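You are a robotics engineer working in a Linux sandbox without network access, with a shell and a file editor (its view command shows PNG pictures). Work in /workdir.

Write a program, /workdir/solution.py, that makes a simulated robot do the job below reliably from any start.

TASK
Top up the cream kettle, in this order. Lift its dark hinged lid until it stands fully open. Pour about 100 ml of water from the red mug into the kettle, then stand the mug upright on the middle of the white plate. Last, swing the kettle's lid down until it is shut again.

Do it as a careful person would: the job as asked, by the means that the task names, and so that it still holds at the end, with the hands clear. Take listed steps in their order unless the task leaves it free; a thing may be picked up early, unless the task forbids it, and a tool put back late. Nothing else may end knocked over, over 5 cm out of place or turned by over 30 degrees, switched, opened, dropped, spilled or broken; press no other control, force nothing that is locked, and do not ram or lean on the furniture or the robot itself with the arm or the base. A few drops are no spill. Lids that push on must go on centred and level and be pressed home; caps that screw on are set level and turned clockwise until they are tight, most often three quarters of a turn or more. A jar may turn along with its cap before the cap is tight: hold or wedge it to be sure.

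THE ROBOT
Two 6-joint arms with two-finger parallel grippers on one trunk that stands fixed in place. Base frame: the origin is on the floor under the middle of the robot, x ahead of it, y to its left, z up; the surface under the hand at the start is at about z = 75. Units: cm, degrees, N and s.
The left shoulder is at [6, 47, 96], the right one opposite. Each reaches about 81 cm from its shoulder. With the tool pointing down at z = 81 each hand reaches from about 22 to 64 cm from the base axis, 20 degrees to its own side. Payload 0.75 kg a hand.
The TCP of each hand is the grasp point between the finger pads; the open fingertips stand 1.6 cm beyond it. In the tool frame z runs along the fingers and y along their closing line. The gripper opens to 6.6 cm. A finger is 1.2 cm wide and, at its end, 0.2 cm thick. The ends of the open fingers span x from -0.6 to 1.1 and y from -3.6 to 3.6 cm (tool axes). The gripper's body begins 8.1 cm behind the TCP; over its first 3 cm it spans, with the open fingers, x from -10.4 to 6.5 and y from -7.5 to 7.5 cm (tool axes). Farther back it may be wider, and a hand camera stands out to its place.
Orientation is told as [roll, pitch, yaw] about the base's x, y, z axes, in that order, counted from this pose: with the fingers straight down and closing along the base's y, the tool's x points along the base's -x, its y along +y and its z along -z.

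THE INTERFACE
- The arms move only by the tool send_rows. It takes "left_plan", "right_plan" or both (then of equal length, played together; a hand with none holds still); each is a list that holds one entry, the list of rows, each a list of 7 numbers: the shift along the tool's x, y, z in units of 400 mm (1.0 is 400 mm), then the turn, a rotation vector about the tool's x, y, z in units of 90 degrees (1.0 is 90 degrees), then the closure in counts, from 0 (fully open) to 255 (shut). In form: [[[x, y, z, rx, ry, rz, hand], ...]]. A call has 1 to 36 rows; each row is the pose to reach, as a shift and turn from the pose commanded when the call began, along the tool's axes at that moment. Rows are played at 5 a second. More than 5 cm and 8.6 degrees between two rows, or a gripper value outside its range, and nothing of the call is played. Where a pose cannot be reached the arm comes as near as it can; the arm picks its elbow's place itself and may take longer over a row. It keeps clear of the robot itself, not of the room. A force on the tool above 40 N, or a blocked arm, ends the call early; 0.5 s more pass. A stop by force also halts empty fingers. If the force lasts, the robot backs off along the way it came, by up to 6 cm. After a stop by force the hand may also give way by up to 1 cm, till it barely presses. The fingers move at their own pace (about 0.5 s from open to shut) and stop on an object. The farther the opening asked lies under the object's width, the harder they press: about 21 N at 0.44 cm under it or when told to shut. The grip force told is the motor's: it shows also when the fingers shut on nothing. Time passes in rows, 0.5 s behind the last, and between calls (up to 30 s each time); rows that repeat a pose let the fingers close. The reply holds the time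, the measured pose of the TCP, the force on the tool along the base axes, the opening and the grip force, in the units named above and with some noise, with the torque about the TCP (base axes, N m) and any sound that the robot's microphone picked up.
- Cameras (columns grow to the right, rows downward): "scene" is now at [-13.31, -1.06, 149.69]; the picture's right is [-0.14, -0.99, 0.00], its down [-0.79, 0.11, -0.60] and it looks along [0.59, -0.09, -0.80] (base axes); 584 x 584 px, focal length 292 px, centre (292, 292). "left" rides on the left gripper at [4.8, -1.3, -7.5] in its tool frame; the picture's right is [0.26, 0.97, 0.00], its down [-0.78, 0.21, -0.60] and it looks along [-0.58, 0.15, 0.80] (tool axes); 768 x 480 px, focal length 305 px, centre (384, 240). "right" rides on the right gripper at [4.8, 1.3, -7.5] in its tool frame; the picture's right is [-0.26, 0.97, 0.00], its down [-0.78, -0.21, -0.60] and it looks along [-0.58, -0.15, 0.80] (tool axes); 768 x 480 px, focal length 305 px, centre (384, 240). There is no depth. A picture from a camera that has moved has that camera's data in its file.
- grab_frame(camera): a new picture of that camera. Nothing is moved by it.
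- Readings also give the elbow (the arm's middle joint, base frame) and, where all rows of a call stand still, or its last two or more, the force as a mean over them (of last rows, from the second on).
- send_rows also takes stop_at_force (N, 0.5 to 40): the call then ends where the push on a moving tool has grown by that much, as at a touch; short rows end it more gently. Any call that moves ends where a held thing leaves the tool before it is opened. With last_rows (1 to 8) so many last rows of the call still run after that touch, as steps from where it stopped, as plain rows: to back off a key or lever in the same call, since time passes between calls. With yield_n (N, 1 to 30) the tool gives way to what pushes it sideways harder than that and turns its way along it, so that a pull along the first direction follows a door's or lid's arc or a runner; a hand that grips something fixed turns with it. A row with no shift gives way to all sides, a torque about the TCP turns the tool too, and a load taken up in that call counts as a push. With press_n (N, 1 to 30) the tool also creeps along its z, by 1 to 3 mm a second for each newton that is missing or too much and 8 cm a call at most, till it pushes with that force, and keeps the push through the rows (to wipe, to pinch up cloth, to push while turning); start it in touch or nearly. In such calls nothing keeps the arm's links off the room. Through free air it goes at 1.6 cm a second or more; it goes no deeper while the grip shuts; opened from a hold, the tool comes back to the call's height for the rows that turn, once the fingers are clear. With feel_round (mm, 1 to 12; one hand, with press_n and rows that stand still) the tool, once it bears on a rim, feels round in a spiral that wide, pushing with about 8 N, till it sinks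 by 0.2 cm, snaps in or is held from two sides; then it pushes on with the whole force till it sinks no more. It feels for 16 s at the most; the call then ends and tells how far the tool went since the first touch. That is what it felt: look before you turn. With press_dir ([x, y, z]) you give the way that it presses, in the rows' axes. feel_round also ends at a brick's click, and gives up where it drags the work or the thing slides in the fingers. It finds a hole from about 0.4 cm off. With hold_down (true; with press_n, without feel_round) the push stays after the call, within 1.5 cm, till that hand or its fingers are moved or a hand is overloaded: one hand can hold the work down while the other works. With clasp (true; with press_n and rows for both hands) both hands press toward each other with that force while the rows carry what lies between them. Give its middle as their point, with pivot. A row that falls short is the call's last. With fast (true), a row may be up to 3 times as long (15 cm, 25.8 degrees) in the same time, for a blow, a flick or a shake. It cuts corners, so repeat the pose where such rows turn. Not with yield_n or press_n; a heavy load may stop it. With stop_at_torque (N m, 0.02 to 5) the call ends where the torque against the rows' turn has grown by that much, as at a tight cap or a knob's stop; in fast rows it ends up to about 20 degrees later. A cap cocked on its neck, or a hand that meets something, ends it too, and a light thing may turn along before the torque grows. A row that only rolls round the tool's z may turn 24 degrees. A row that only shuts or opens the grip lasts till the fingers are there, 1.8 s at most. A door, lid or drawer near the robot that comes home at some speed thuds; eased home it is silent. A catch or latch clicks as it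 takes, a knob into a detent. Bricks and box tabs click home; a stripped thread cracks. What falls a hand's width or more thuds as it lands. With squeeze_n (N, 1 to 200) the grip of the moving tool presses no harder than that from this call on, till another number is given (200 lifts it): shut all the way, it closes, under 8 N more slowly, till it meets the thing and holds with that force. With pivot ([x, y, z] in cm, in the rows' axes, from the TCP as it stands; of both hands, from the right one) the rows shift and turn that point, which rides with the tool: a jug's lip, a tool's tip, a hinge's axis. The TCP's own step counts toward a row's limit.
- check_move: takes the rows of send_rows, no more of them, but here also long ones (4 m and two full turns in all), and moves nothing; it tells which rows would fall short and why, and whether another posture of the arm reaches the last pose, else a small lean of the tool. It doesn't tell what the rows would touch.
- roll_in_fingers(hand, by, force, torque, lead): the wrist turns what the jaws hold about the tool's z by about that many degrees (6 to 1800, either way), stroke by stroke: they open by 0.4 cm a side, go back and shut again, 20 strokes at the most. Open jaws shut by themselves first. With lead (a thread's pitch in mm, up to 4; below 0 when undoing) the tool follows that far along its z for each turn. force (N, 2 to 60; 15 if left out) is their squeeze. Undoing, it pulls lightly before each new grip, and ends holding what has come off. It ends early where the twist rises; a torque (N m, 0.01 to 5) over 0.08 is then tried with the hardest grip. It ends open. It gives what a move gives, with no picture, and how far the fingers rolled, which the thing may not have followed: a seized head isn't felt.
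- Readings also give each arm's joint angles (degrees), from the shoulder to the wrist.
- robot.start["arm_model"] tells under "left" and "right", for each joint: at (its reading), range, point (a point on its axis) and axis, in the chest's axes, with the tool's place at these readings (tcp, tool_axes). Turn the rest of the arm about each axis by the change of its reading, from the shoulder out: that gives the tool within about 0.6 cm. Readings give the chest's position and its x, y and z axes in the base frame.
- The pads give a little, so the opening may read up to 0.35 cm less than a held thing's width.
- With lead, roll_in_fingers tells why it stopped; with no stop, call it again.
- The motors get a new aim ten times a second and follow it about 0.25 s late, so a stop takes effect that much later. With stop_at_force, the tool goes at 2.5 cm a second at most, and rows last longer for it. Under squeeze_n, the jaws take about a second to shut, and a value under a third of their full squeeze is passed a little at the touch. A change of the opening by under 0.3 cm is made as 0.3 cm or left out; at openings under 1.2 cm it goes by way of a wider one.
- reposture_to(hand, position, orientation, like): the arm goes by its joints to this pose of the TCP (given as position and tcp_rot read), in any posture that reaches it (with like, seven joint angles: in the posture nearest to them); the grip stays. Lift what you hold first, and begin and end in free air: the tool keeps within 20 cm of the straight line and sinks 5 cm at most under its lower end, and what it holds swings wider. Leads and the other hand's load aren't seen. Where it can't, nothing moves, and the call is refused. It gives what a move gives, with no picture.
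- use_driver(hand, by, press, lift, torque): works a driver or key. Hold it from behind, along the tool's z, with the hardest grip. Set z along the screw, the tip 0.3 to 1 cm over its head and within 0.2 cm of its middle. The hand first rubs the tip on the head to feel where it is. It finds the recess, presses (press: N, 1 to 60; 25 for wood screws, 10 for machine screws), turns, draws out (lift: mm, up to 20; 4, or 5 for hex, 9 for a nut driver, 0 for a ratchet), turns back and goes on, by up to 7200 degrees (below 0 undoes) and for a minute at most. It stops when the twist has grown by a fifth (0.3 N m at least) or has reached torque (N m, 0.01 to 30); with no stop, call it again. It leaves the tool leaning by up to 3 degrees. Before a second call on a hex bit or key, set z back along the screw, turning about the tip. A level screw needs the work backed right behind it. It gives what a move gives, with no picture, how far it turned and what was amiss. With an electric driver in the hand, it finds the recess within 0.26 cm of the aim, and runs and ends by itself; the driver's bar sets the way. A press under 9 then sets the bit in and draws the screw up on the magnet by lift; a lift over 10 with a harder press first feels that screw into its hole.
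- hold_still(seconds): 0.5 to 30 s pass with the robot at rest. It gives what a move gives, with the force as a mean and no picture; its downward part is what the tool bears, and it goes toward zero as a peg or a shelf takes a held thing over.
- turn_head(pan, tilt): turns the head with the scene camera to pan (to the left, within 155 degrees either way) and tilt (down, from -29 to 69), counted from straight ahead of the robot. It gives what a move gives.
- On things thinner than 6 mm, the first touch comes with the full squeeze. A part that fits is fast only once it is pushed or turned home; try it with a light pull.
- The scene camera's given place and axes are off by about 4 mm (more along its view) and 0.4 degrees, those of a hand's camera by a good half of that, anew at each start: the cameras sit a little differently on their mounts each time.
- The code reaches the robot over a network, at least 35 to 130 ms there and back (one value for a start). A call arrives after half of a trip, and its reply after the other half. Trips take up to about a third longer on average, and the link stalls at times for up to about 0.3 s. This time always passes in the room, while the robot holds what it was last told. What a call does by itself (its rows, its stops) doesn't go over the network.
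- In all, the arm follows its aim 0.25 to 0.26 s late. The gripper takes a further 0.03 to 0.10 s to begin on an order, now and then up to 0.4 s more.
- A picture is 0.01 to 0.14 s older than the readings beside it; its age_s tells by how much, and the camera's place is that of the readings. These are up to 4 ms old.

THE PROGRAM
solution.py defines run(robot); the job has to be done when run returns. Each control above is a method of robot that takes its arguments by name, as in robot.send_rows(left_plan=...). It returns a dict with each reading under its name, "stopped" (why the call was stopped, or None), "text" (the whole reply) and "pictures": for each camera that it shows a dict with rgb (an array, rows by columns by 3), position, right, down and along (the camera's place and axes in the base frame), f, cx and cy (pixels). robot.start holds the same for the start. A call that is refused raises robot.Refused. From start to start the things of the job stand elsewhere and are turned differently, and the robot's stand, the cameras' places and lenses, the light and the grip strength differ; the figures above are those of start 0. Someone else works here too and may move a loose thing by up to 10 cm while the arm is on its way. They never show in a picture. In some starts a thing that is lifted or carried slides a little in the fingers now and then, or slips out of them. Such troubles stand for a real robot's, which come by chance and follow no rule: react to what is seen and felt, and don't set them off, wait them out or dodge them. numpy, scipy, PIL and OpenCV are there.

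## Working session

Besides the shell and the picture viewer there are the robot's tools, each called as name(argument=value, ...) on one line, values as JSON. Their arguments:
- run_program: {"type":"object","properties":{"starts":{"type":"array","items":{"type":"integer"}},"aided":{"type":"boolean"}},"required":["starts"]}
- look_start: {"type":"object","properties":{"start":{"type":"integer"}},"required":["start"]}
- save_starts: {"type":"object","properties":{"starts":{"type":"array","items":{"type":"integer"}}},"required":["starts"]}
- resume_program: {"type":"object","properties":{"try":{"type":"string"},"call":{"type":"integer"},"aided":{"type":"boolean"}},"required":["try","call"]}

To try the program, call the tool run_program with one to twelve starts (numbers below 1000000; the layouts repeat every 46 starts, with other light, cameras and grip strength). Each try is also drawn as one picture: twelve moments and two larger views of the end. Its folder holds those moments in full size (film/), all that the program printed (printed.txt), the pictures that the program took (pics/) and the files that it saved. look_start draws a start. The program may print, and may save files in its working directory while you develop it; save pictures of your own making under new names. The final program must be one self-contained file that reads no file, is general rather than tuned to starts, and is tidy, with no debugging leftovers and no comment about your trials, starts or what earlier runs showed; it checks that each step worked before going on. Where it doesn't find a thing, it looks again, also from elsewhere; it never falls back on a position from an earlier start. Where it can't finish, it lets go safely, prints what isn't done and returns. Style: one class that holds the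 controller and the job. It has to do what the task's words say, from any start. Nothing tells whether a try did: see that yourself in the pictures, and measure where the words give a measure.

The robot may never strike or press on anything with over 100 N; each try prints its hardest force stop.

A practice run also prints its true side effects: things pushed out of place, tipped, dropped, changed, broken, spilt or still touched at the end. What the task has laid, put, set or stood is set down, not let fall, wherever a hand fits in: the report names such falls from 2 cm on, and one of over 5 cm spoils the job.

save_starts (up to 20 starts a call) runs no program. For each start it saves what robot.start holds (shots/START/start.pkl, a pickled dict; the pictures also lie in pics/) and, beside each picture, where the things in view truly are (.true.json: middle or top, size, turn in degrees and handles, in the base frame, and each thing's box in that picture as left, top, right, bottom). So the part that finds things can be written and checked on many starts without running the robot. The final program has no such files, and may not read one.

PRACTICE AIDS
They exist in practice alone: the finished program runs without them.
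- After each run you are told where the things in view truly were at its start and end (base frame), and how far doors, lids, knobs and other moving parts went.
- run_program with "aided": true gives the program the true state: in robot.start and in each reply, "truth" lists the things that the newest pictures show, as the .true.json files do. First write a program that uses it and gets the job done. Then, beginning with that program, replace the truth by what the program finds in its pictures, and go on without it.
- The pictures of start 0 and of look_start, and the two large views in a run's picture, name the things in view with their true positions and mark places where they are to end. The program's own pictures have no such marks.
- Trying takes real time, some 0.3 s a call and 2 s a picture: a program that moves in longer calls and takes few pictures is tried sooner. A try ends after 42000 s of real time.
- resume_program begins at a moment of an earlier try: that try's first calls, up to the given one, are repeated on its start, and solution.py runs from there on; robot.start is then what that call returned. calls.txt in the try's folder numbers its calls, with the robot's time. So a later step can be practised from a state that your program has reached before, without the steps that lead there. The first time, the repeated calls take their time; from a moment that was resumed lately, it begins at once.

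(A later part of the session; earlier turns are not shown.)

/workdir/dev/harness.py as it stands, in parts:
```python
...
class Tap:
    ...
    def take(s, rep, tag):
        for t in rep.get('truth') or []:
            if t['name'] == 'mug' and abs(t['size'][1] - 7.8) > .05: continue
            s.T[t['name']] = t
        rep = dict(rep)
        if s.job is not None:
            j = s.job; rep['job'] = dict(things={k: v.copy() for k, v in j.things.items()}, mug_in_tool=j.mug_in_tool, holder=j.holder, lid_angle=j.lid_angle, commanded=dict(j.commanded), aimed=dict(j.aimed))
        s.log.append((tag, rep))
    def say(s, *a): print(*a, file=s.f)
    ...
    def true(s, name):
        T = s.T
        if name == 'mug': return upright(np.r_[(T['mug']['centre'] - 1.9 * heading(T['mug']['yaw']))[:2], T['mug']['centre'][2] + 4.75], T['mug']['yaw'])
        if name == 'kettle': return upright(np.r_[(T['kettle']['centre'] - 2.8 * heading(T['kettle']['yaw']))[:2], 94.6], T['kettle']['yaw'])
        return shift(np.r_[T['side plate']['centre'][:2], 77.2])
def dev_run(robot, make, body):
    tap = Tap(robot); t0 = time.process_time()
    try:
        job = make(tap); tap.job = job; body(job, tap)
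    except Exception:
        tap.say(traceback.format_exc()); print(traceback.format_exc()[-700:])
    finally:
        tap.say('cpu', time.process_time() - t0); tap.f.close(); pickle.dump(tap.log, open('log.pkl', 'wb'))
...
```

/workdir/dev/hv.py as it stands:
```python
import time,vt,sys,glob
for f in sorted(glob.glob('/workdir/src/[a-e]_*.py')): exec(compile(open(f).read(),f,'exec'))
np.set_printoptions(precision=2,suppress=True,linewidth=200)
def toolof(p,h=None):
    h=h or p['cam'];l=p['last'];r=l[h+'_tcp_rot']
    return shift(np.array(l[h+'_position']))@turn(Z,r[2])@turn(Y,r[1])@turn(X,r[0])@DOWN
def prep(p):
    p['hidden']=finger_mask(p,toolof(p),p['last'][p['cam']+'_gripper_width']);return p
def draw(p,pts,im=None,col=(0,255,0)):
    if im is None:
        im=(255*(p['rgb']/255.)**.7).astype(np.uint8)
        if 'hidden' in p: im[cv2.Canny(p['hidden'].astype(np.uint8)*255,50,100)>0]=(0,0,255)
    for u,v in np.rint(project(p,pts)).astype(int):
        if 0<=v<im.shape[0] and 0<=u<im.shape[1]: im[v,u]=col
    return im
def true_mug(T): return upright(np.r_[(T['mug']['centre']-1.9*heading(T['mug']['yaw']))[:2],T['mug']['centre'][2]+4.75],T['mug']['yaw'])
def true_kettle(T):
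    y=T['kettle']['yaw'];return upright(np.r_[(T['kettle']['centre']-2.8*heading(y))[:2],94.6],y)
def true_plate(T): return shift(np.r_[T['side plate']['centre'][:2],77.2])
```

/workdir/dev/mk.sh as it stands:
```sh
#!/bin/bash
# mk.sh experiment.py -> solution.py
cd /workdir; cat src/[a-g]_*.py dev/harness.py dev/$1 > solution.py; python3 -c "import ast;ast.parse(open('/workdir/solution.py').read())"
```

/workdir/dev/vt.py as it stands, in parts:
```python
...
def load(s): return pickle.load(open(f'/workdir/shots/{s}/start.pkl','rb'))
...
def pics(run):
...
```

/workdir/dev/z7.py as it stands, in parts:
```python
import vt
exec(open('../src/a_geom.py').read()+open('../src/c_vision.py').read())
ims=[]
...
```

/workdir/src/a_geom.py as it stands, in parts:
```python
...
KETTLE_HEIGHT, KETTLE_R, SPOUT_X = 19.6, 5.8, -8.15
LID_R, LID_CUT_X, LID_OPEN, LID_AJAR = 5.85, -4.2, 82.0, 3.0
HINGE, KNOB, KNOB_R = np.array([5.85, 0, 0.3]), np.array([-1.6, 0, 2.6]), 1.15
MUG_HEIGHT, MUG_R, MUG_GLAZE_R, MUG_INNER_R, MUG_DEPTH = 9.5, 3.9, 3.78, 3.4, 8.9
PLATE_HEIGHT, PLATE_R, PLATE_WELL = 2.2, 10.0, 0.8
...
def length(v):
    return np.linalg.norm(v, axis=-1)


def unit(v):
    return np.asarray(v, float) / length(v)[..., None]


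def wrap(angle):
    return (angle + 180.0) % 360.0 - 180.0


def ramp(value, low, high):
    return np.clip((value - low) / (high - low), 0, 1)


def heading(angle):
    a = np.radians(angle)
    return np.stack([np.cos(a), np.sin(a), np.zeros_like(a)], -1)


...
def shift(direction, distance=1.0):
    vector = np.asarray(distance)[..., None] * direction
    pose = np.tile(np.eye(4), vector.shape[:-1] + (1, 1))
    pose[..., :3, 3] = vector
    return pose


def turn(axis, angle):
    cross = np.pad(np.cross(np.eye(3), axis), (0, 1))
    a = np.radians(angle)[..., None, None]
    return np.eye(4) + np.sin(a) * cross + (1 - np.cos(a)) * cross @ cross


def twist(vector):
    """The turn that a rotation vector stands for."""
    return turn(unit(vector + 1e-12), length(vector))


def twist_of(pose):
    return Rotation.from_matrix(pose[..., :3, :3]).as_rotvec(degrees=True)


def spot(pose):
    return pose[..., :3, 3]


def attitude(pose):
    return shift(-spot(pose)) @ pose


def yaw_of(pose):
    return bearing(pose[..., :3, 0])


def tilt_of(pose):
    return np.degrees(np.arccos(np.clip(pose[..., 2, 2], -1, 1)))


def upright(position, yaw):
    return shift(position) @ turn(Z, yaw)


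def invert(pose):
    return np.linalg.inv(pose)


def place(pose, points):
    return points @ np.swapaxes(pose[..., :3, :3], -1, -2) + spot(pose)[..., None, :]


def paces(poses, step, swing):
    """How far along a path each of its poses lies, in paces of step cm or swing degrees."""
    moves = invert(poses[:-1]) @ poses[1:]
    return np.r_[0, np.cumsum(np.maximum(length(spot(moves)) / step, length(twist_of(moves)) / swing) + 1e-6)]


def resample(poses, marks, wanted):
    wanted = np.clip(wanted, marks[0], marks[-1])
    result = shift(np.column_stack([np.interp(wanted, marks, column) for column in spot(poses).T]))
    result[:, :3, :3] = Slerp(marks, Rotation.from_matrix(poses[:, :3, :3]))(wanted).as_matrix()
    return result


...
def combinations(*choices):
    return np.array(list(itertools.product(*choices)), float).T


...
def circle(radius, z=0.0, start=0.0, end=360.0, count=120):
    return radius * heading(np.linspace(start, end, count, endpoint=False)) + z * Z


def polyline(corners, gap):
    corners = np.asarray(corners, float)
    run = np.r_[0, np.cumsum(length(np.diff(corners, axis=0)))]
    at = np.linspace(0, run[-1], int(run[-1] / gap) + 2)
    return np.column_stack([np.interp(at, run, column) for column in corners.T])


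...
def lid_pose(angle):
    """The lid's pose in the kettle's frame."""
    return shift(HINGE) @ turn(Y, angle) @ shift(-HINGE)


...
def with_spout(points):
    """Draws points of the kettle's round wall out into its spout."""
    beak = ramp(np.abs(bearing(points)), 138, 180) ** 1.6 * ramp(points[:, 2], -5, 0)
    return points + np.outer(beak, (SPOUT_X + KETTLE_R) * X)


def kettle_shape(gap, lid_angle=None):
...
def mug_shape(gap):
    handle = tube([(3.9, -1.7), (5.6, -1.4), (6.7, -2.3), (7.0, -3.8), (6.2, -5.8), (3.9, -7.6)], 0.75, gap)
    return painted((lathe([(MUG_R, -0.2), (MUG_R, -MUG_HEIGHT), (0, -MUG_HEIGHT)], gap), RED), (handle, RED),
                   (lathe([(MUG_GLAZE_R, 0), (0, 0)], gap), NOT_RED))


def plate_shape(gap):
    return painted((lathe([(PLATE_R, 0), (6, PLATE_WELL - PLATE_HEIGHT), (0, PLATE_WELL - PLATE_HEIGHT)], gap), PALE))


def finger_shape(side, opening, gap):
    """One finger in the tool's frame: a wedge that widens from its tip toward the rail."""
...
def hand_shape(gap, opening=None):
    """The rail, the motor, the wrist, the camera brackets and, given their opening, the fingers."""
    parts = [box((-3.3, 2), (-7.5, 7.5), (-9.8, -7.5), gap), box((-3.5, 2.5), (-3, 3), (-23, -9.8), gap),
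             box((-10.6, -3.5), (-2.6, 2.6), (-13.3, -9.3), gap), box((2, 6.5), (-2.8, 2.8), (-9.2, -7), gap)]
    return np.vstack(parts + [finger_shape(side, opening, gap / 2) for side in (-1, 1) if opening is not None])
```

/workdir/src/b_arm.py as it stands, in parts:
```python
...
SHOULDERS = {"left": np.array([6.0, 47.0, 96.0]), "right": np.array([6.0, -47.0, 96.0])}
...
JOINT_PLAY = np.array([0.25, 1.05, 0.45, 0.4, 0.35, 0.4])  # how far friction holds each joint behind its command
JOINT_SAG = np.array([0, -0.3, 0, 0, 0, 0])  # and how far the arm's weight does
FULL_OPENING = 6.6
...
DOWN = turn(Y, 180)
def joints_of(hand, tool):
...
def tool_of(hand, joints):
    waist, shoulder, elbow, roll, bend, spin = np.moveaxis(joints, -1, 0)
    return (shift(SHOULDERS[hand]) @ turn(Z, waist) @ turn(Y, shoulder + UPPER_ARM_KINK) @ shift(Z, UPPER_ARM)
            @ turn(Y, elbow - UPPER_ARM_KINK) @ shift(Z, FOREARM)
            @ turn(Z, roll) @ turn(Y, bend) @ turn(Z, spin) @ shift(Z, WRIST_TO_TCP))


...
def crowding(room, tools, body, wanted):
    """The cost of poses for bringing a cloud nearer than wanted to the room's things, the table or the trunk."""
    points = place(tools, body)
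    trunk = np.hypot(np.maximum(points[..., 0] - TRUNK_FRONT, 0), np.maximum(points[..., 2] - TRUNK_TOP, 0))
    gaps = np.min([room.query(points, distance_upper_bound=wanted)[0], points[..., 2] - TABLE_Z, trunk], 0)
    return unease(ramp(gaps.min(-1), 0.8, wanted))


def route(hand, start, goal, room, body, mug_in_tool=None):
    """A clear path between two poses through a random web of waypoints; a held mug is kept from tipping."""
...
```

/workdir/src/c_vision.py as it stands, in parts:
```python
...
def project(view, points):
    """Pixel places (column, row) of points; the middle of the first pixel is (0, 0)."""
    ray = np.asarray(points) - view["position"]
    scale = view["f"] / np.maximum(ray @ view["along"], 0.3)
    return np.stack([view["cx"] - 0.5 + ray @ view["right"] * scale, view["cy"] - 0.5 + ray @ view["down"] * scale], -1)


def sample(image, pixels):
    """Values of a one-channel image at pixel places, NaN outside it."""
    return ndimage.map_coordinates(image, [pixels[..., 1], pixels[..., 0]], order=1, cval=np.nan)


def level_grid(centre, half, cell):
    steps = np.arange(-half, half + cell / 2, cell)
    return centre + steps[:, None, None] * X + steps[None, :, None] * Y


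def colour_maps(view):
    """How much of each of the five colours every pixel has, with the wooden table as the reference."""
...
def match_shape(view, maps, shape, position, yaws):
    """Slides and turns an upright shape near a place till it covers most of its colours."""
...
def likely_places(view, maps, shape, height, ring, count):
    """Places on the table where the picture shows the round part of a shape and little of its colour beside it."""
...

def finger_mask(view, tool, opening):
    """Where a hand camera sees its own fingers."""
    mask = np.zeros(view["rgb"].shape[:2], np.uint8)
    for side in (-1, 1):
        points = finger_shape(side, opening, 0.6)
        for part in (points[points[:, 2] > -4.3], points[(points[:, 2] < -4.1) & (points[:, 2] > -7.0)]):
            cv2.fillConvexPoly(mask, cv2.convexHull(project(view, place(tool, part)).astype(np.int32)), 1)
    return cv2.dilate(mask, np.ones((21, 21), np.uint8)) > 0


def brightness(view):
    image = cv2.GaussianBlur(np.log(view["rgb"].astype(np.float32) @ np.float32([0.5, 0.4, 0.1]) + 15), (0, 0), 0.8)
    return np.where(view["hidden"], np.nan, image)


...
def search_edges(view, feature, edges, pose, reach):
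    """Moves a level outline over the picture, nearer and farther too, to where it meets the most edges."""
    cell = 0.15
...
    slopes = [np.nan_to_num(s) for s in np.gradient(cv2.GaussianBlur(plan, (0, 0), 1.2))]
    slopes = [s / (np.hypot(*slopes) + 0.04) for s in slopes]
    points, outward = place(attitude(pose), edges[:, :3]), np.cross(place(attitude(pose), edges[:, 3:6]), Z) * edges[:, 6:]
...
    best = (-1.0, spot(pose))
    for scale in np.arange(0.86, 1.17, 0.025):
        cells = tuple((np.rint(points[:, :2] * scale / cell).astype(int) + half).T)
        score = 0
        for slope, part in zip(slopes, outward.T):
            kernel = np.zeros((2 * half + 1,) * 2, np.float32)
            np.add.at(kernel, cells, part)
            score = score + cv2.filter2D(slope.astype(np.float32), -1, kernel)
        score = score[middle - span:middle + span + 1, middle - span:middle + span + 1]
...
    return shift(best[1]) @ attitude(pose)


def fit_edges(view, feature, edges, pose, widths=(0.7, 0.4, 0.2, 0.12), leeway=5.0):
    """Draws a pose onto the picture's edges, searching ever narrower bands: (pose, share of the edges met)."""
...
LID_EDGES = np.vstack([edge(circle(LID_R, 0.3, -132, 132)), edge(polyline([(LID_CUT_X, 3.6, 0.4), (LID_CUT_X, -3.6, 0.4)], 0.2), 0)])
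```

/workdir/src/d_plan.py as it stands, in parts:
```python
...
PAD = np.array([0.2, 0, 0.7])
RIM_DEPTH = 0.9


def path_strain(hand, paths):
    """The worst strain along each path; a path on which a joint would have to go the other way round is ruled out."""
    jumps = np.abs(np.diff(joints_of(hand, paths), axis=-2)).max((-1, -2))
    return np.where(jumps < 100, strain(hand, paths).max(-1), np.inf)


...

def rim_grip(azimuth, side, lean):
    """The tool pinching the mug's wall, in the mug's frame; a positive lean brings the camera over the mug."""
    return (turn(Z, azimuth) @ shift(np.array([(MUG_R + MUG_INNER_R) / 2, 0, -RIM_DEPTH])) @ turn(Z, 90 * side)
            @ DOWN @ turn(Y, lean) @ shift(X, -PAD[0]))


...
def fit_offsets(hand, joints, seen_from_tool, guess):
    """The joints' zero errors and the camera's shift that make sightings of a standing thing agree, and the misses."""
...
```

View /workdir/v/a.png

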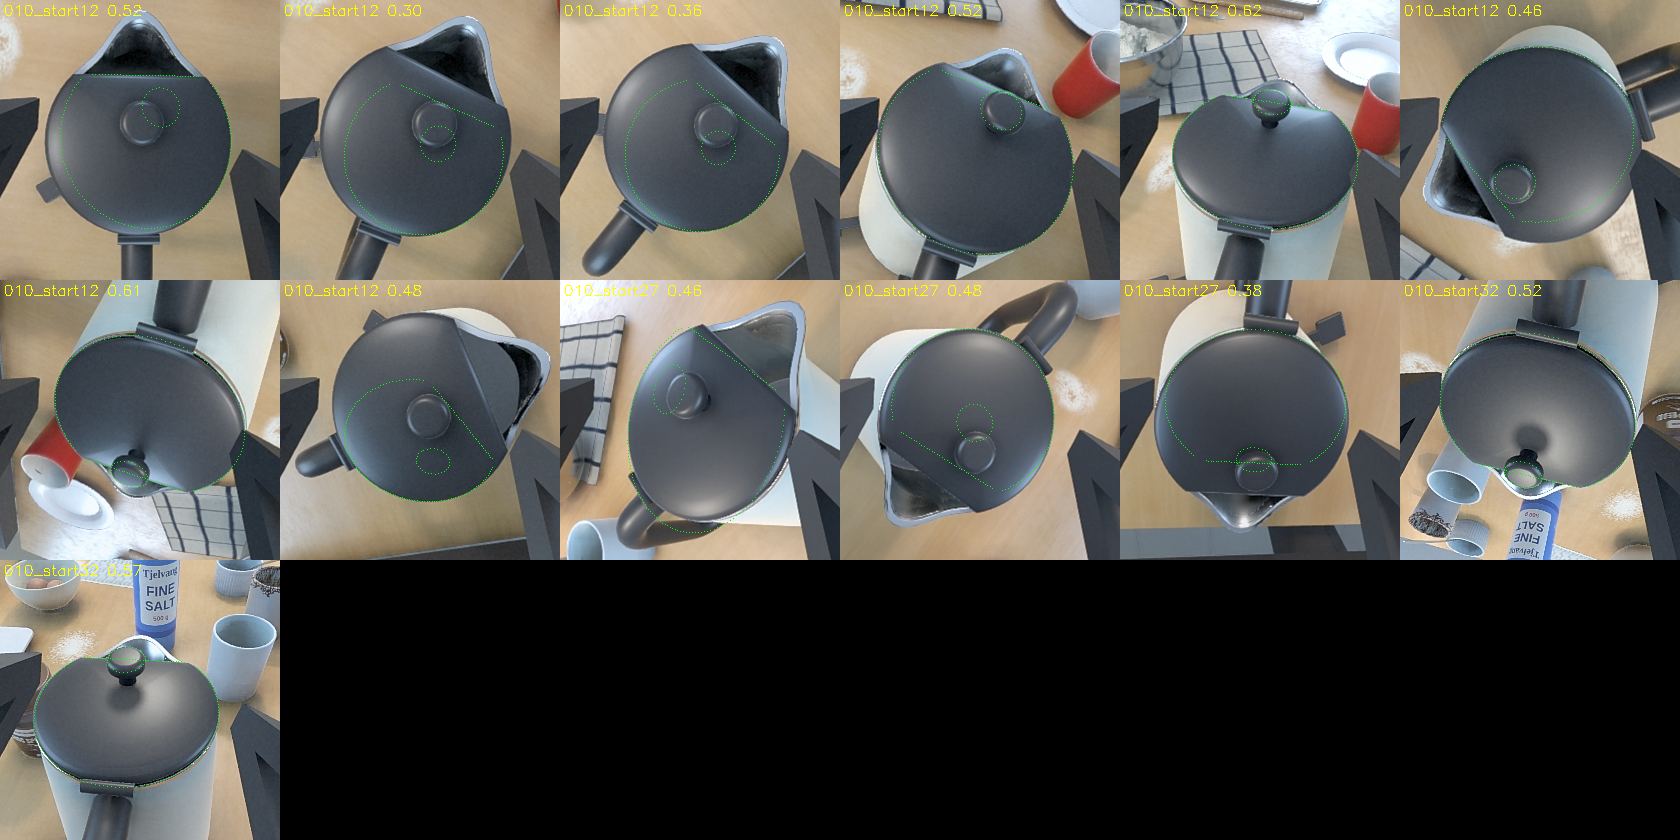

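```bash
cd /workdir/dev; cat > c4.py <<'E'
from hv import *
import pickle
D=pickle.load(open('/tmp/c1.pkl','rb'))
PP={run:[prep(p) for p in vt.pics(run)[2:]] for run in D}
def feat(p,w):
    l=np.log(p['rgb'].astype(np.float32)+15)
    return np.where(p['hidden'],np.nan,cv2.GaussianBlur(l@np.float32(w),(0,0),.8))
for w in ([1,0,0],[1.5,0,-.5],[1.5,0,-1],[1,0,-.5]):
    o=''
    for run in D:
        R=[]
        for p in PP[run]:
            tp=true_kettle(p['T']);f=feat(p,w);b,q=fit_edges(p,f,LID_EDGES,search_edges(p,f,LID_EDGES,tp,5),leeway=6);R.append((toolof(p),b,q))
        tool=np.array([x[0] for x in R]);rel=invert(tool)@np.array([x[1] for x in R]);q=np.array([x[2] for x in R])
        off,m,miss=fit_offsets('left',joints_of('left',tool),rel,tp)
        o+=f' | bad {(miss>.4).sum()} med {np.median(miss):.2f} max {miss.max():.2f} qmin {q.min():.2f} qbad {q[miss>.4].max(initial=0):.2f} mz {m[2]:.2f}'
    print(w,o)
E
time python3 c4.py
```

```text
[1, 0, 0]  | bad 0 med 0.08 max 0.22 qmin 0.63 qbad 0.00 mz 0.11 | bad 4 med 0.19 max 4.25 qmin 0.33 qbad 0.51 mz 0.08 | bad 3 med 0.05 max 1.57 qmin 0.37 qbad 0.71 mz 0.46 | bad 0 med 0.08 max 0.14 qmin 0.54 qbad 0.00 mz 0.21
[1.5, 0, -0.5]  | bad 0 med 0.08 max 0.24 qmin 0.62 qbad 0.00 mz 0.11 | bad 6 med 0.26 max 3.68 qmin 0.28 qbad 0.58 mz 0.11 | bad 1 med 0.04 max 1.46 qmin 0.65 qbad 0.72 mz 0.41 | bad 0 med 0.07 max 0.13 qmin 0.54 qbad 0.00 mz 0.21
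[1.5, 0, -1]  | bad 0 med 0.06 max 0.26 qmin 0.62 qbad 0.00 mz 0.10 | bad 2 med 0.09 max 3.18 qmin 0.30 qbad 0.30 mz 0.35 | bad 1 med 0.04 max 0.62 qmin 0.64 qbad 0.67 mz 0.47 | bad 0 med 0.08 max 0.12 qmin 0.57 qbad 0.00 mz 0.20
[1, 0, -0.5]  | bad 0 med 0.07 max 0.25 qmin 0.61 qbad 0.00 mz 0.10 | bad 3 med 0.10 max 3.11 qmin 0.27 qbad 0.29 mz 0.25 | bad 0 med 0.04 max 0.22 qmin 0.63 qbad 0.00 mz 0.46 | bad 0 med 0.08 max 0.13 qmin 0.55 qbad 0.00 mz 0.21
real	0m56.459s
user	0m55.120s
sys	0m0.838s
```

```bash
cd /workdir; python3 - <<'E'
s=open('src/c_vision.py').read()
s=s.replace('''    slopes = [s / (np.hypot(*slopes) + 0.04) for s in slopes]
''','''    slopes = [s - cv2.GaussianBlur(s, (0, 0), 3.0) for s in slopes]
    slopes = [s / (np.hypot(*slopes) + 0.06) for s in slopes]
''').replace("np.float32([0.5, 0.4, 0.1]) + 15), (0, 0), 0.8)","XX").replace('np.log(view["rgb"].astype(np.float32) @ XX','np.log(view["rgb"].astype(np.float32) + 15) @ np.float32([1.2, 0, -0.6]), (0, 0), 0.8)')
open('src/c_vision.py','w').write(s)
E
cd dev; sed -i 's/^for w in .*/for w in ([1.2,0,-.6],[1.4,0,-.9]):/' c4.py; python3 c4.py
```

```text
[1.2, 0, -0.6]  | bad 0 med 0.07 max 0.23 qmin 0.61 qbad 0.00 mz 0.10 | bad 0 med 0.08 max 0.21 qmin 0.62 qbad 0.00 mz 0.35 | bad 1 med 0.04 max 1.47 qmin 0.63 qbad 0.67 mz 0.44 | bad 0 med 0.08 max 0.13 qmin 0.55 qbad 0.00 mz 0.21
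[1.4, 0, -0.9]  | bad 0 med 0.06 max 0.25 qmin 0.61 qbad 0.00 mz 0.10 | bad 0 med 0.08 max 0.26 qmin 0.58 qbad 0.00 mz 0.36 | bad 1 med 0.04 max 0.62 qmin 0.64 qbad 0.66 mz 0.47 | bad 0 med 0.07 max 0.12 qmin 0.57 qbad 0.00 mz 0.20
```

```bash
cd /workdir; python3 - <<'E'
s=open('src/a_geom.py').read()
s=s.replace("= 5.85, -4.2, 82.0, 3.0","= 5.93, -4.25, 82.0, 3.0").replace("np.array([5.85, 0, 0.3]), np.array([-1.6, 0, 2.6]), 1.15","np.array([5.8, 0, 0.3]), np.array([-1.6, 0, 2.6]), 1.25")
open('src/a_geom.py','w').write(s)
s=open('src/c_vision.py').read()
a=s.index("def finger_mask")
s=s[:a]+'''def find_shape(view, maps, shape, height, ring, yaws):
    """The best match for an upright shape anywhere on the table."""
    matches = [match_shape(view, maps, shape, position, yaws) for position in likely_places(view, maps, shape, height, ring, 4)]
    return max(matches, key=lambda match: match["quality"])


def silhouette(view, points, margin):
    """The pixels that a convex cloud covers."""
    mask = np.zeros(view["rgb"].shape[:2], np.uint8)
    cv2.fillConvexPoly(mask, cv2.convexHull(project(view, points).astype(np.int32)), 1)
    return cv2.dilate(mask, np.ones((2 * margin + 1,) * 2, np.uint8)) > 0


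def finger_mask(view, tool, opening):
    """Where a hand camera sees its own fingers."""
    fingers = [finger_shape(side, opening, 0.6) for side in (-1, 1)]
    return np.any([silhouette(view, place(tool, finger[(finger[:, 2] > back) & (finger[:, 2] < front)]), 10)
                   for finger in fingers for back, front in ((-4.3, 2), (-7, -4.1))], 0)


def brightness(view):
    """A picture in which the lid is dark against the kettle and the table."""
    image = np.log(view["rgb"].astype(np.float32) + 15) @ np.float32([1.3, 0, -0.75])
    return np.where(view["hidden"], np.nan, cv2.GaussianBlur(image, (0, 0), 0.8))


def warmth(view):
    """A picture in which white glaze is dark against the mug's red and the table."""
    image = np.log(view["rgb"].astype(np.float32) + 15) @ np.float32([1.2, -0.6, -0.6])
    return np.where(view["hidden"], np.nan, cv2.GaussianBlur(image, (0, 0), 0.8))


def edge(points, sign=1.0):
    """An edge along points that run anticlockwise from above; sign 1: the feature grows outward, 0: either way."""
    return np.column_stack([points, unit(np.gradient(points, axis=0)), np.full(len(points), sign)])


def search_edges(view, feature, edges, pose, reach, scales=(1.0,)):
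    """Moves a level outline over the picture, by scales nearer and farther too, to where it meets the most edges."""
    cell = 0.15
    plan = sample(feature, project(view, level_grid(spot(pose), reach + 12, cell)))
    slopes = [np.nan_to_num(s) for s in np.gradient(cv2.GaussianBlur(plan, (0, 0), 1.2))]
    slopes = [s - cv2.GaussianBlur(s, (0, 0), 3.0) for s in slopes]
    slopes = [s / (np.hypot(*slopes) + 0.06) for s in slopes]
    points = place(attitude(pose), edges[:, :3])
    outward = np.cross(place(attitude(pose), edges[:, 3:6]), Z) * edges[:, 6:]
    middle, span, half = len(plan) // 2, int(reach / cell), int(12 / cell)
    best = (-1.0, spot(pose))
    for scale in scales:
        cells = tuple((np.rint(points[:, :2] * scale / cell).astype(int) + half).T)
        score = 0
        for slope, part in zip(slopes, outward.T):
            kernel = np.zeros((2 * half + 1,) * 2, np.float32)
            np.add.at(kernel, cells, part)
            score = score + cv2.filter2D(slope.astype(np.float32), -1, kernel)
        score = score[middle - span:middle + span + 1, middle - span:middle + span + 1]
        seen = spot(pose) + np.r_[(np.array(np.unravel_index(score.argmax(), score.shape)) - span) * cell, 0]
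        best = max(best, (score.max(), view["position"] + (seen - view["position"]) / scale), key=lambda b: b[0])
    return shift(best[1]) @ attitude(pose)


def fit_edges(view, feature, edges, pose, leeway, widths=(0.6, 0.35, 0.2, 0.12)):
    """Draws a pose onto the picture's edges, searching ever narrower bands.

    leeway tells how freely it may shift and turn. Returns the pose and the share of the edges in view that were met.
    """
    def posed(change):
        return pose @ shift(change[:3]) @ twist(change[3:])

    def misses(change):
        return ((project(view, place(posed(change), edges[:, :3])) - found) * normals).sum(1)

    def residuals(change):
        miss = misses(change) / (band / 5)
        return np.r_[weight * np.sign(miss) * band / 5 * np.sqrt(np.log1p(miss ** 2)), 3 * change / leeway]

    change = np.zeros(6)
    for width in widths:
        now = posed(change)
        pixels = project(view, place(now, edges[:, :3]))
        along = unit(project(view, place(now, edges[:, :3] + 0.01 * edges[:, 3:6])) - pixels)
        normals = np.column_stack([-along[:, 1], along[:, 0]])
        band = max(3.0, width * view["f"] / length(spot(now) - view["position"]))
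        steps = np.arange(-band, band + 0.01, 0.25)
        probes = pixels[:, None] + steps[:, None] * normals[:, None]
        rise = np.nan_to_num(sample(feature, probes + normals[:, None]) - sample(feature, probes - normals[:, None]))
        rise = ndimage.gaussian_filter(rise, (0.6, 1.5))
        rise = np.where(edges[:, 6:] == 0, np.abs(rise), rise * edges[:, 6:])
        found = pixels + steps[rise.argmax(1), None] * normals
        weight = ramp(rise.max(1), 0.025, 0.08)
        change = optimize.least_squares(residuals, change, max_nfev=25).x
    in_view = max(np.isfinite(sample(feature, pixels)).sum(), 0.3 * len(edges))
    return posed(change), np.sum(weight * (np.abs(misses(change)) < max(1.5, band / 3))) / in_view


def handle_turn(view, mug):
    """How far the mug's handle is turned from where its pose has it."""
    points = mug_shape(0.5)[0]
    body = silhouette(view, place(mug, points[points[:, 0] <= MUG_R]), 4)
    red, green = view["rgb"].astype(np.float32).transpose(2, 0, 1)[:2]
    evidence = np.where(body | view["hidden"], 0, ramp((red - green) / (red + green + 20), 0.13, 0.26) - 0.4)
    turns = np.arange(-180, 180, 3.0)
    scores = np.nan_to_num(sample(evidence, project(view, place(mug @ turn(Z, turns), points[points[:, 0] > 5])))).mean(1)
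    return turns[np.argmax(ndimage.gaussian_filter1d(scores, 1, mode="wrap") - np.abs(turns) / 2000)]


MUG_RIM = edge(circle(MUG_GLAZE_R))
PLATE_RIM = edge(circle(PLATE_R))
KETTLE_RIM = edge(with_spout(circle(KETTLE_R, 0, 25, 335)), 0)
LID_EDGES = np.vstack([edge(circle(LID_R, 0.3, -132, 132)),
                       edge(polyline([(LID_CUT_X, 3.6, 0.4), (LID_CUT_X, -3.6, 0.4)], 0.2), 0)])
LOOSE, STANDING, IN_HAND = np.array([[9, 9, 9, 6, 6, 10], [9, 9, 0.3, 0.7, 0.7, 10], [9, 9, 9, 30, 30, 1]])


'''
open('src/c_vision.py','w').write(s)
s=open('src/d_plan.py').read()
s=s.replace('''def rim_grip(''','''def fork(lid_angle, side, deep):
    """The open fingers astride the lid's front edge, in the kettle's frame; deep, they reach round its knob too."""
    stages = [LID_AJAR, 45, LID_OPEN]
    tips = np.array([(-3.0, 0, -1.15), (-1.8, 0, -0.5), (1.0, 0, -0.9)] if deep else [(-3.0, 0, -1.15), (-2.4, 0, 0), (-2.4, 0, 0)])
    tip = lid_pose(lid_angle) @ shift(np.stack([np.interp(lid_angle, stages, column) for column in tips.T], -1))
    return (shift(spot(tip)) @ turn(Y, 90 + np.interp(lid_angle, stages, [45, 50, 55] if deep else [45, 42, 35]))
            @ shift(np.array([-FORK_OPENING / 2, 0, -1.6])) @ turn(Z, 90 * side) @ shift(X, -PAD[0]))


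def rim_grip(''').replace("RIM_DEPTH = 0.9\n","RIM_DEPTH = 0.9\nKNOB_OPENING, FORK_OPENING, RIM_OPENING = 4.6, 5.6, 3.2\n")
open('src/d_plan.py','w').write(s)
E
cat > src/e_ctrl.py <<'E'
# ---------------------------------------------------------------- the controller and the job

class KettleJob:
    def __init__(self, robot):
        self.robot = robot
        self.readings = robot.start
        self.offsets = {hand: np.zeros(6) for hand in SHOULDERS}
        self.camera_shift = {hand: np.zeros(3) for hand in SHOULDERS}
        self.calibrated = set()
        self.commanded = {hand: self.joints(hand) for hand in SHOULDERS}
        self.aimed = {hand: self.tool(hand) for hand in SHOULDERS}
        self.opening = {hand: FULL_OPENING for hand in SHOULDERS}
        self.things = {}
        self.lid_angle = 0.0
        self.holder, self.mug_in_tool = None, None

    # ------------------------------------------------------------ moving

    def joints(self, hand):
        """The joint angles that go with the tool's pose as the motors read it."""
        roll, pitch, yaw = self.readings[hand + "_tcp_rot"]
        return joints_of(hand, upright(self.readings[hand + "_position"], yaw) @ turn(Y, pitch) @ turn(X, roll) @ DOWN)

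    def tool(self, hand):
        return tool_of(hand, self.joints(hand) + self.offsets[hand])

    def width(self, hand):
        return self.readings[hand + "_gripper_width"]

    def send(self, hand, commands, **limits):
        steps = invert(tool_of(hand, self.commanded[hand])) @ tool_of(hand, np.array(commands))
        closure = np.full(len(steps), 255 * ramp(self.opening[hand], FULL_OPENING, 0))
        rows = np.column_stack([spot(steps) / 40, twist_of(steps) / 90, closure])
        self.readings = self.robot.send_rows(**{hand + "_plan": [rows.tolist()]}, **limits)
        self.commanded[hand] = commands[-1]
        if self.readings["stopped"] or "out of reach" in self.readings["text"]:
            self.commanded[hand], self.aimed[hand] = self.joints(hand), self.tool(hand)
            raise RuntimeError(f"the {hand} arm was stopped: {self.readings['stopped'] or 'out of reach'}")

    def grip(self, hand, opening, rows=3, **limits):
        self.opening[hand] = opening
        self.send(hand, [self.commanded[hand]] * rows, **limits)

    def move(self, hand, poses, pace=1.0, touching=False):
        """Eases the tool along a path, making up for the joints' zero errors, sag and friction.

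        In free air the path starts where the tool is. In touch with something it starts where the tool was last
        aimed, so that the push doesn't build up from move to move.
        """
        poses = np.array([self.aimed[hand] if touching else self.tool(hand), *poses])
        before = joints_of(hand, poses[0]) - self.offsets[hand]
        lag = np.clip(self.commanded[hand] - before, -JOINT_PLAY - 1.2, JOINT_PLAY + 1.2)
        play = np.clip(lag - JOINT_SAG, -JOINT_PLAY, JOINT_PLAY)
        sag = lag - play
        self.commanded[hand], self.aimed[hand] = before + lag, poses[-1]
        marks = paces(poses, 1.9 * pace, 4.0 * pace)
        calls = int(np.ceil(marks[-1] / 34))
        ease = (1 - np.cos(np.linspace(0, np.pi, int(marks[-1] / calls) + 3)[1:])) / 2
        for call in range(calls):
            commands = []
            for joints in joints_of(hand, resample(poses, marks, (call + ease) / calls * marks[-1])) - self.offsets[hand]:
                play = np.clip(play + np.clip(6 * (joints - before), -1.2, 1.2), -JOINT_PLAY, JOINT_PLAY)
                commands.append(joints + sag + play)
                before = joints
            self.send(hand, commands)

    def settle(self, hand, pose, tolerance=0.25, pace=0.5):
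        for _ in range(3):
            self.move(hand, [pose], pace)
            if length(spot(self.tool(hand)) - spot(pose)) < tolerance:
                return

    def room(self, *names):
        shapes = {"kettle": kettle_shape(0.8, self.lid_angle), "mug": mug_shape(0.8), "plate": plate_shape(0.8)}
        return cKDTree(np.vstack([place(self.things[name], shapes[name][0]) for name in names or self.things]))

    def travel(self, hand, goal):
        body = hand_shape(2.0, self.opening[hand])
        if hand == self.holder:
            body = np.vstack([body, place(self.mug_in_tool, mug_shape(1.2)[0])])
            legs = route(hand, self.tool(hand), goal, self.room("kettle", "plate"), body, self.mug_in_tool)
        else:
            legs = route(hand, self.tool(hand), goal, self.room(), body)
        for leg in legs:
            self.move(hand, leg[1:], 0.6 if hand == self.holder else 1.0)

    def stand_aside(self, hand):
        """Swings a raised arm about its shoulder, out of the head camera's view of the table."""
        joints = np.tile(joints_of(hand, self.tool(hand)), (20, 1))
        joints[:, 0] = np.linspace(joints[0, 0], 18 * np.sign(SHOULDERS[hand][1]), 20)
        self.move(hand, tool_of(hand, joints[1:]))

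    def park(self, hand):
        outward = 18 * np.sign(SHOULDERS[hand][1])
        self.travel(hand, upright(SHOULDERS[hand] + 34 * heading(outward) + 14 * Z, outward) @ DOWN)

    # ------------------------------------------------------------ looking

    def picture(self, camera):
        """A new picture; a hand camera's place is corrected by its arm's calibration."""
        view = dict(self.robot.grab_frame(camera=camera)["pictures"][camera])
        keys = "right", "down", "along", "position"
        view["pose"] = np.vstack([np.column_stack([view[key] for key in keys]), [0, 0, 0, 1]])
        if camera in SHOULDERS:
            in_tool = shift(self.camera_shift[camera]) @ invert(tool_of(camera, self.joints(camera))) @ view["pose"]
            view["pose"] = self.tool(camera) @ in_tool
        view.update(zip(keys, view["pose"][:3].T))
        if camera in SHOULDERS:
            view["hidden"] = finger_mask(view, self.tool(camera), self.width(camera))
        return view

    def survey(self, *names):
        """Finds things with the head camera, turning the head to look again for any that it misses."""
        all_round = range(0, 360, 10)
        looks = {"kettle": (kettle_shape(0.22, self.lid_angle), KETTLE_HEIGHT, 9.5, all_round),
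                 "mug": (mug_shape(0.18), MUG_HEIGHT, 6.5, all_round), "plate": (plate_shape(0.22), PLATE_HEIGHT, 11.6, [0])}
        least_quality = {"kettle": 0.48, "mug": 0.4, "plate": 0.58}
        missing = set(names)
        pan, tilt = self.robot.start["head pan, tilt"]
        for aside, lower in ((0, 0), (20, -5), (-20, -5), (0, -10)):
            if aside or lower:
                self.readings = self.robot.turn_head(pan=pan + aside, tilt=tilt + lower)
            view = self.picture("scene")
            maps = colour_maps(view)
            for name in sorted(missing):
                match = find_shape(view, maps, *looks[name])
                if match["quality"] > least_quality[name]:
                    self.things[name] = match["pose"]
                    missing.remove(name)
            if not missing:
                return
        raise RuntimeError("can't see the " + " or the ".join(sorted(missing)))

    def sighting(self, hand, name, view):
        """A standing thing's pose in a hand camera's picture, or None if it isn't near where it was."""
        feature, edges = {"kettle": (brightness, KETTLE_RIM if self.lid_angle > 45 else LID_EDGES),
                          "mug": (warmth, MUG_RIM), "plate": (warmth, PLATE_RIM)}[name]
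        if hand == self.holder:
            view = dict(view, hidden=view["hidden"] | silhouette(view, place(self.held_mug(), mug_shape(1.0)[0]), 8))
        scales, leeway = ([1.0], STANDING) if hand in self.calibrated else (np.arange(0.86, 1.17, 0.025), LOOSE)
        ajar = lid_pose(self.lid_angle) if edges is LID_EDGES else np.eye(4)
        rough = search_edges(view, feature(view), edges, self.things[name] @ ajar, 5.0, scales)
        pose, share = fit_edges(view, feature(view), edges, rough, leeway)
        return pose @ invert(ajar) if share > 0.5 else None

    def locate(self, hand, name):
        """Takes a thing's place from a new picture of a hand camera, and returns the picture."""
        view = self.picture(hand)
        pose = self.sighting(hand, name, view)
        if pose is None:
            raise RuntimeError(f"the {name} isn't where it was")
        self.things[name] = upright(spot(pose), yaw_of(pose) + (handle_turn(view, pose) if name == "mug" else 0))
        return view

    def viewpoints(self, hand, name, count):
        camera = invert(self.tool(hand)) @ self.picture(hand)["pose"]
        return viewpoints(hand, self.things[name], camera, self.room(), count)

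    def calibrate(self, hand, name):
        """Looks at one thing in several postures to learn the zero errors of an arm's joints."""
        if hand in self.calibrated:
            return
        self.opening[hand] = FULL_OPENING
        joints, seen = [], []
        for pose in self.viewpoints(hand, name, 5):
            self.travel(hand, pose)
            sighting = self.sighting(hand, name, self.picture(hand))
            if sighting is None:
                raise RuntimeError(f"the {name} isn't where it was")
            joints.append(self.joints(hand))
            seen.append(invert(self.tool(hand)) @ sighting)
        offsets, camera_shift, misses = fit_offsets(hand, np.array(joints), np.array(seen), self.things[name])
        if np.sum(misses < 0.35) < 4:
            raise RuntimeError(f"the looks at the {name} don't agree")
        self.offsets[hand], self.camera_shift[hand] = offsets, camera_shift
        self.calibrated.add(hand)
        self.locate(hand, name)

    # ------------------------------------------------------------ the mug in the hand

    def held_mug(self):
        return self.tool(self.holder) @ self.mug_in_tool

    def check_hold(self):
        """Sees how the mug sits in the fingers now, and returns the picture."""
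        view = self.picture(self.holder)
        pose, share = fit_edges(view, warmth(view), MUG_RIM, self.held_mug(), IN_HAND, (1.2, 0.7, 0.35, 0.18, 0.1))
        if share < 0.5 or self.width(self.holder) < 0.15:
            raise RuntimeError("the mug isn't in the fingers")
        self.mug_in_tool = invert(self.tool(self.holder)) @ pose
        return view

    def pinch(self, hand, least, most):
        self.grip(hand, 0, 7, squeeze_n=6)
        self.grip(hand, 0, 2, squeeze_n=200)
        if not least < self.width(hand) < most:
            raise RuntimeError(f"the {hand} fingers didn't get a good hold")

    def pick_up(self, hand, grip):
        self.opening[hand] = RIM_OPENING
        self.travel(hand, self.things["mug"] @ shift(Z, 6) @ grip)
        self.locate(hand, "mug")
        self.settle(hand, self.things["mug"] @ shift(Z, 4) @ grip)
        self.settle(hand, self.things["mug"] @ grip)
        self.pinch(hand, 0.15, 1.6)
        self.holder, self.mug_in_tool = hand, invert(self.tool(hand)) @ self.things["mug"]
        self.move(hand, [shift(Z, 2) @ self.tool(hand)], 0.25)
        self.check_hold()

    def set_down(self, goal):
        hand = self.holder
        self.settle(hand, shift(Z, 1.2) @ goal @ invert(self.mug_in_tool), pace=0.3)
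        self.move(hand, [shift(Z, -0.4) @ goal @ invert(self.mug_in_tool)], 0.15)
        self.things["mug"], self.holder = goal, None
        self.grip(hand, RIM_OPENING, 4)
        self.move(hand, [shift(Z, 6) @ self.tool(hand)], 0.5)

E
python3 - <<'E'
s=open('/workdir/dev/harness.py').read()
s=s.replace("commanded=dict(j.commanded)","offsets=dict(j.offsets), camera_shift=dict(j.camera_shift), calibrated=set(j.calibrated), commanded=dict(j.commanded)")
s+='''
class Dev(KettleJob):
    def sighting(s, hand, name, view):
        p = super().sighting(hand, name, view); t = s.robot
        t.say('     sight', name, None if p is None else (f'{spot(p) - spot(t.true(name))} {twist_of(p @ invert(t.true(name))).round(1)}' if t.T else spot(p)), 'share %.2f' % LAST[1]); return p
    def locate(s, hand, name):
        v = super().locate(hand, name); t = s.robot
        if t.T and name == 'mug': t.say('     yaw err', round(wrap(yaw_of(s.things[name]) - yaw_of(t.true(name)))))
        return v
    def calibrate(s, hand, name):
        if hand in s.calibrated: return
        super().calibrate(hand, name); s.robot.say('     CAL', hand, s.offsets[hand], s.camera_shift[hand])
    def check_hold(s):
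        v = super().check_hold(); t = s.robot; m = s.held_mug()
        t.say('     hold tcp-in-mug', spot(invert(s.mug_in_tool)), 'axis-in-tool', np.degrees(np.arcsin(s.mug_in_tool[:2, 2])).round(1), 'tilt %.1f' % tilt_of(m), 'share %.2f' % LAST[1],
              *((t.T['mug']['tilt'], 'err', place(m, np.array([[1.9, 0, -4.75]]))[0] - t.T['mug']['centre']) if t.T else ())); return v
LAST = [None, 0]; _fit = fit_edges
def fit_edges(*a, **k):
    LAST[:] = _fit(*a, **k); return tuple(LAST)
'''
open('/workdir/dev/harness.py','w').write(s)
E
cat > dev/e8.py <<'E'
def body(j, tap):
    h = 'right'
    j.stand_aside('left'); j.stand_aside('right'); j.survey('kettle', 'mug', 'plate')
    j.calibrate(h, 'mug')
    for lean in (45, -30, 30):
        m = j.things['mug']; C = combinations(range(60, 301, 15), (-1, 1)); G = rim_grip(C[0], C[1], lean)
        def tilted(az, off, t): return shift(Z, 4) @ turn(Z, az + 180 + off) @ shift(Z, -4) @ turn(Y, t) @ shift(Z, 4) @ turn(Z, -az - 180 - off)
        P = np.stack([m @ G, m @ shift(Z, 6) @ G] + [m @ tilted(C[0], off, t) @ G for off, t in ((0, 35), (0, 0), (45, 35), (0, 0), (90, 35)) + (((0, 0), (0, 50), (0, 75), (0, 100)) if lean == 30 else ())], 1)
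        c = path_strain(h, P) + crowding(j.room('kettle', 'plate'), P, hand_shape(2), 4).max(1); i = c.argmin(); tap.say('== lean', lean, C[:, i], c[i])
        if c[i] > 20: continue
        j.pick_up(h, G[i]); m = j.things['mug']
        for off in (0, 45, 90) if lean != 30 else ():
            j.move(h, m @ tilted(C[0, i], off, np.array([0, 17, 35.])) @ G[i], .5); tap.hold_still(seconds=3); tap.say('  off', off); j.check_hold()
        if lean != 30:
            j.move(h, [m @ shift(Z, 4) @ G[i]], .5); j.check_hold(); j.set_down(m); j.locate(h, 'mug'); continue
        for t in (0, 35, 48, 56, 64, 72, 78, 84, 100):
            j.move(h, [m @ tilted(C[0, i], 0, t) @ invert(j.mug_in_tool)], .25); tap.hold_still(seconds=2.5); j.check_hold()
        j.picture('scene')
def run(robot): dev_run(robot, Dev, body)
E
dev/mk.sh e8.py
```

```text
(no output)
```

run_program(starts=[20,13], aided=true)

```text
start 20: the program ran to its end; ended at 296 s after 118 calls; force stops 0; side effects: mug tipped; spilled 143 ml or g; mug is still touched; something was spilt; picture: runs/011_start20/film.png
truly, at the start (base frame, cm): kettle lid middle [49.3, 8.6, 94.9], turned to -0.0 degrees (shut 0.0, open 82.0); mug middle [34.1, -10.2, 79.7], turned -78.0 degrees; kettle middle [50.5, 11.2, 84.8], turned 65.0 degrees; side plate middle [33.6, -44.2, 76.1], turned -124.0 degrees
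truly, at the end (base frame, cm): kettle lid middle [49.3, 8.6, 94.9], turned to -0.0 degrees (shut 0.0, open 82.0); mug middle [36.0, -8.2, 83.9], turned -36.0 degrees; kettle middle [50.5, 11.2, 84.8], turned 65.0 degrees; side plate middle [33.6, -44.2, 76.1], turned -124.0 degrees; dial middle [55.0, 69.5, 79.8], turned to 0.0 degrees (shut 0.0, open 355.0); kitchen timer middle [55.0, 69.5, 76.7], turned -75.0 degrees; checked tea towel middle [67.9, -25.7, 75.2], its own corners [[62.0, -44.5, 75.1], [61.9, -44.4, 75.3], [87.4, -28.5, 75.3], [87.5, -28.6, 75.1]], 51% lying open; teaspoon middle [35.0, 60.0, 75.7], turned -90.0 degrees; lid middle [57.0, 32.0, 85.3], turned -80.0 degrees
truly, parts that move: kettle lid turns from 0 (shut) to 82 (open) degrees: -0 at the start, -0 to -0 on the way, -0 at the end; dial turns from 0 (shut) to 355 (open) degrees: 0 at the start, 0 to 0 on the way, 0 at the end; kettle switch turns from 0 (shut) to 14 (open) degrees: -0 at the start, -0 to -0 on the way, -0 at the end

start 13: the program ran to its end; ended at 251 s after 94 calls; force stops 0; side effects: something was spilt; picture: runs/011_start13/film.png
truly, at the start (base frame, cm): kettle lid middle [45.2, 12.6, 94.9], turned to -0.0 degrees (shut 0.0, open 82.0); mug middle [28.9, -8.2, 79.7], turned -72.0 degrees; kettle middle [45.0, 15.4, 84.8], turned 96.0 degrees; side plate middle [29.6, -42.8, 76.1], turned -160.0 degrees
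truly, at the end (base frame, cm): kettle lid middle [45.2, 12.6, 94.9], turned to -0.0 degrees (shut 0.0, open 82.0); mug middle [29.1, -4.8, 79.7], turned -63.0 degrees; kettle middle [45.0, 15.4, 84.8], turned 96.0 degrees; side plate middle [29.6, -42.8, 76.1], turned -160.0 degrees; lid middle [52.0, 37.0, 85.3], turned -80.0 degrees; dial middle [50.0, 74.5, 79.8], turned to 0.0 degrees (shut 0.0, open 355.0); checked tea towel middle [62.9, -20.7, 75.2], its own corners [[57.0, -39.5, 75.1], [56.9, -39.4, 75.3], [82.4, -23.5, 75.3], [82.5, -23.6, 75.1]], 51% lying open; kitchen timer middle [50.0, 74.5, 76.7], turned -75.0 degrees; teaspoon middle [30.0, 65.0, 75.7], turned -90.0 degrees; choc spread jar middle [52.0, 37.0, 80.5], turned -80.0 degrees; mug middle [68.9, 11.3, 79.8], turned -20.0 degrees; kitchen scale middle [64.0, 56.0, 75.9], turned -86.0 degrees
truly, parts that move: kettle lid turns from 0 (shut) to 82 (open) degrees: -0 at the start, -0 to -0 on the way, -0 at the end; dial turns from 0 (shut) to 355 (open) degrees: 0 at the start, 0 to 0 on the way, 0 at the end
p); tap.job = job; body(job, tap)
                                    ~~~~^^^^^^^^^^
  File "solution.py", line 936, in body
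    j.move(h, [m @ tilted(C[0, i], 0, t) @ invert(j.mug_in_tool)], .25); tap.hold_still(seconds=2.5); j.check_hold()
    ~~~~~~^^^^^^^^^^^^^^^^^^^^^^^^^^^^^^^^^^^^^^^^^^^^^^^^^^^^^^^^^^^^^
  File "solution.py", line 696, in move
    self.send(hand, commands)
    ~~~~~~~~~^^^^^^^^^^^^^^^^
  File "solution.py", line 669, in send
    raise RuntimeError(f"the {hand} arm was stopped: {self.readings['stopped'] or 'out of reach'}")
RuntimeError: the right arm was stopped: stopped in row 18 (right hand): the held thing left the tool; the commanded pose is now the measured one
```

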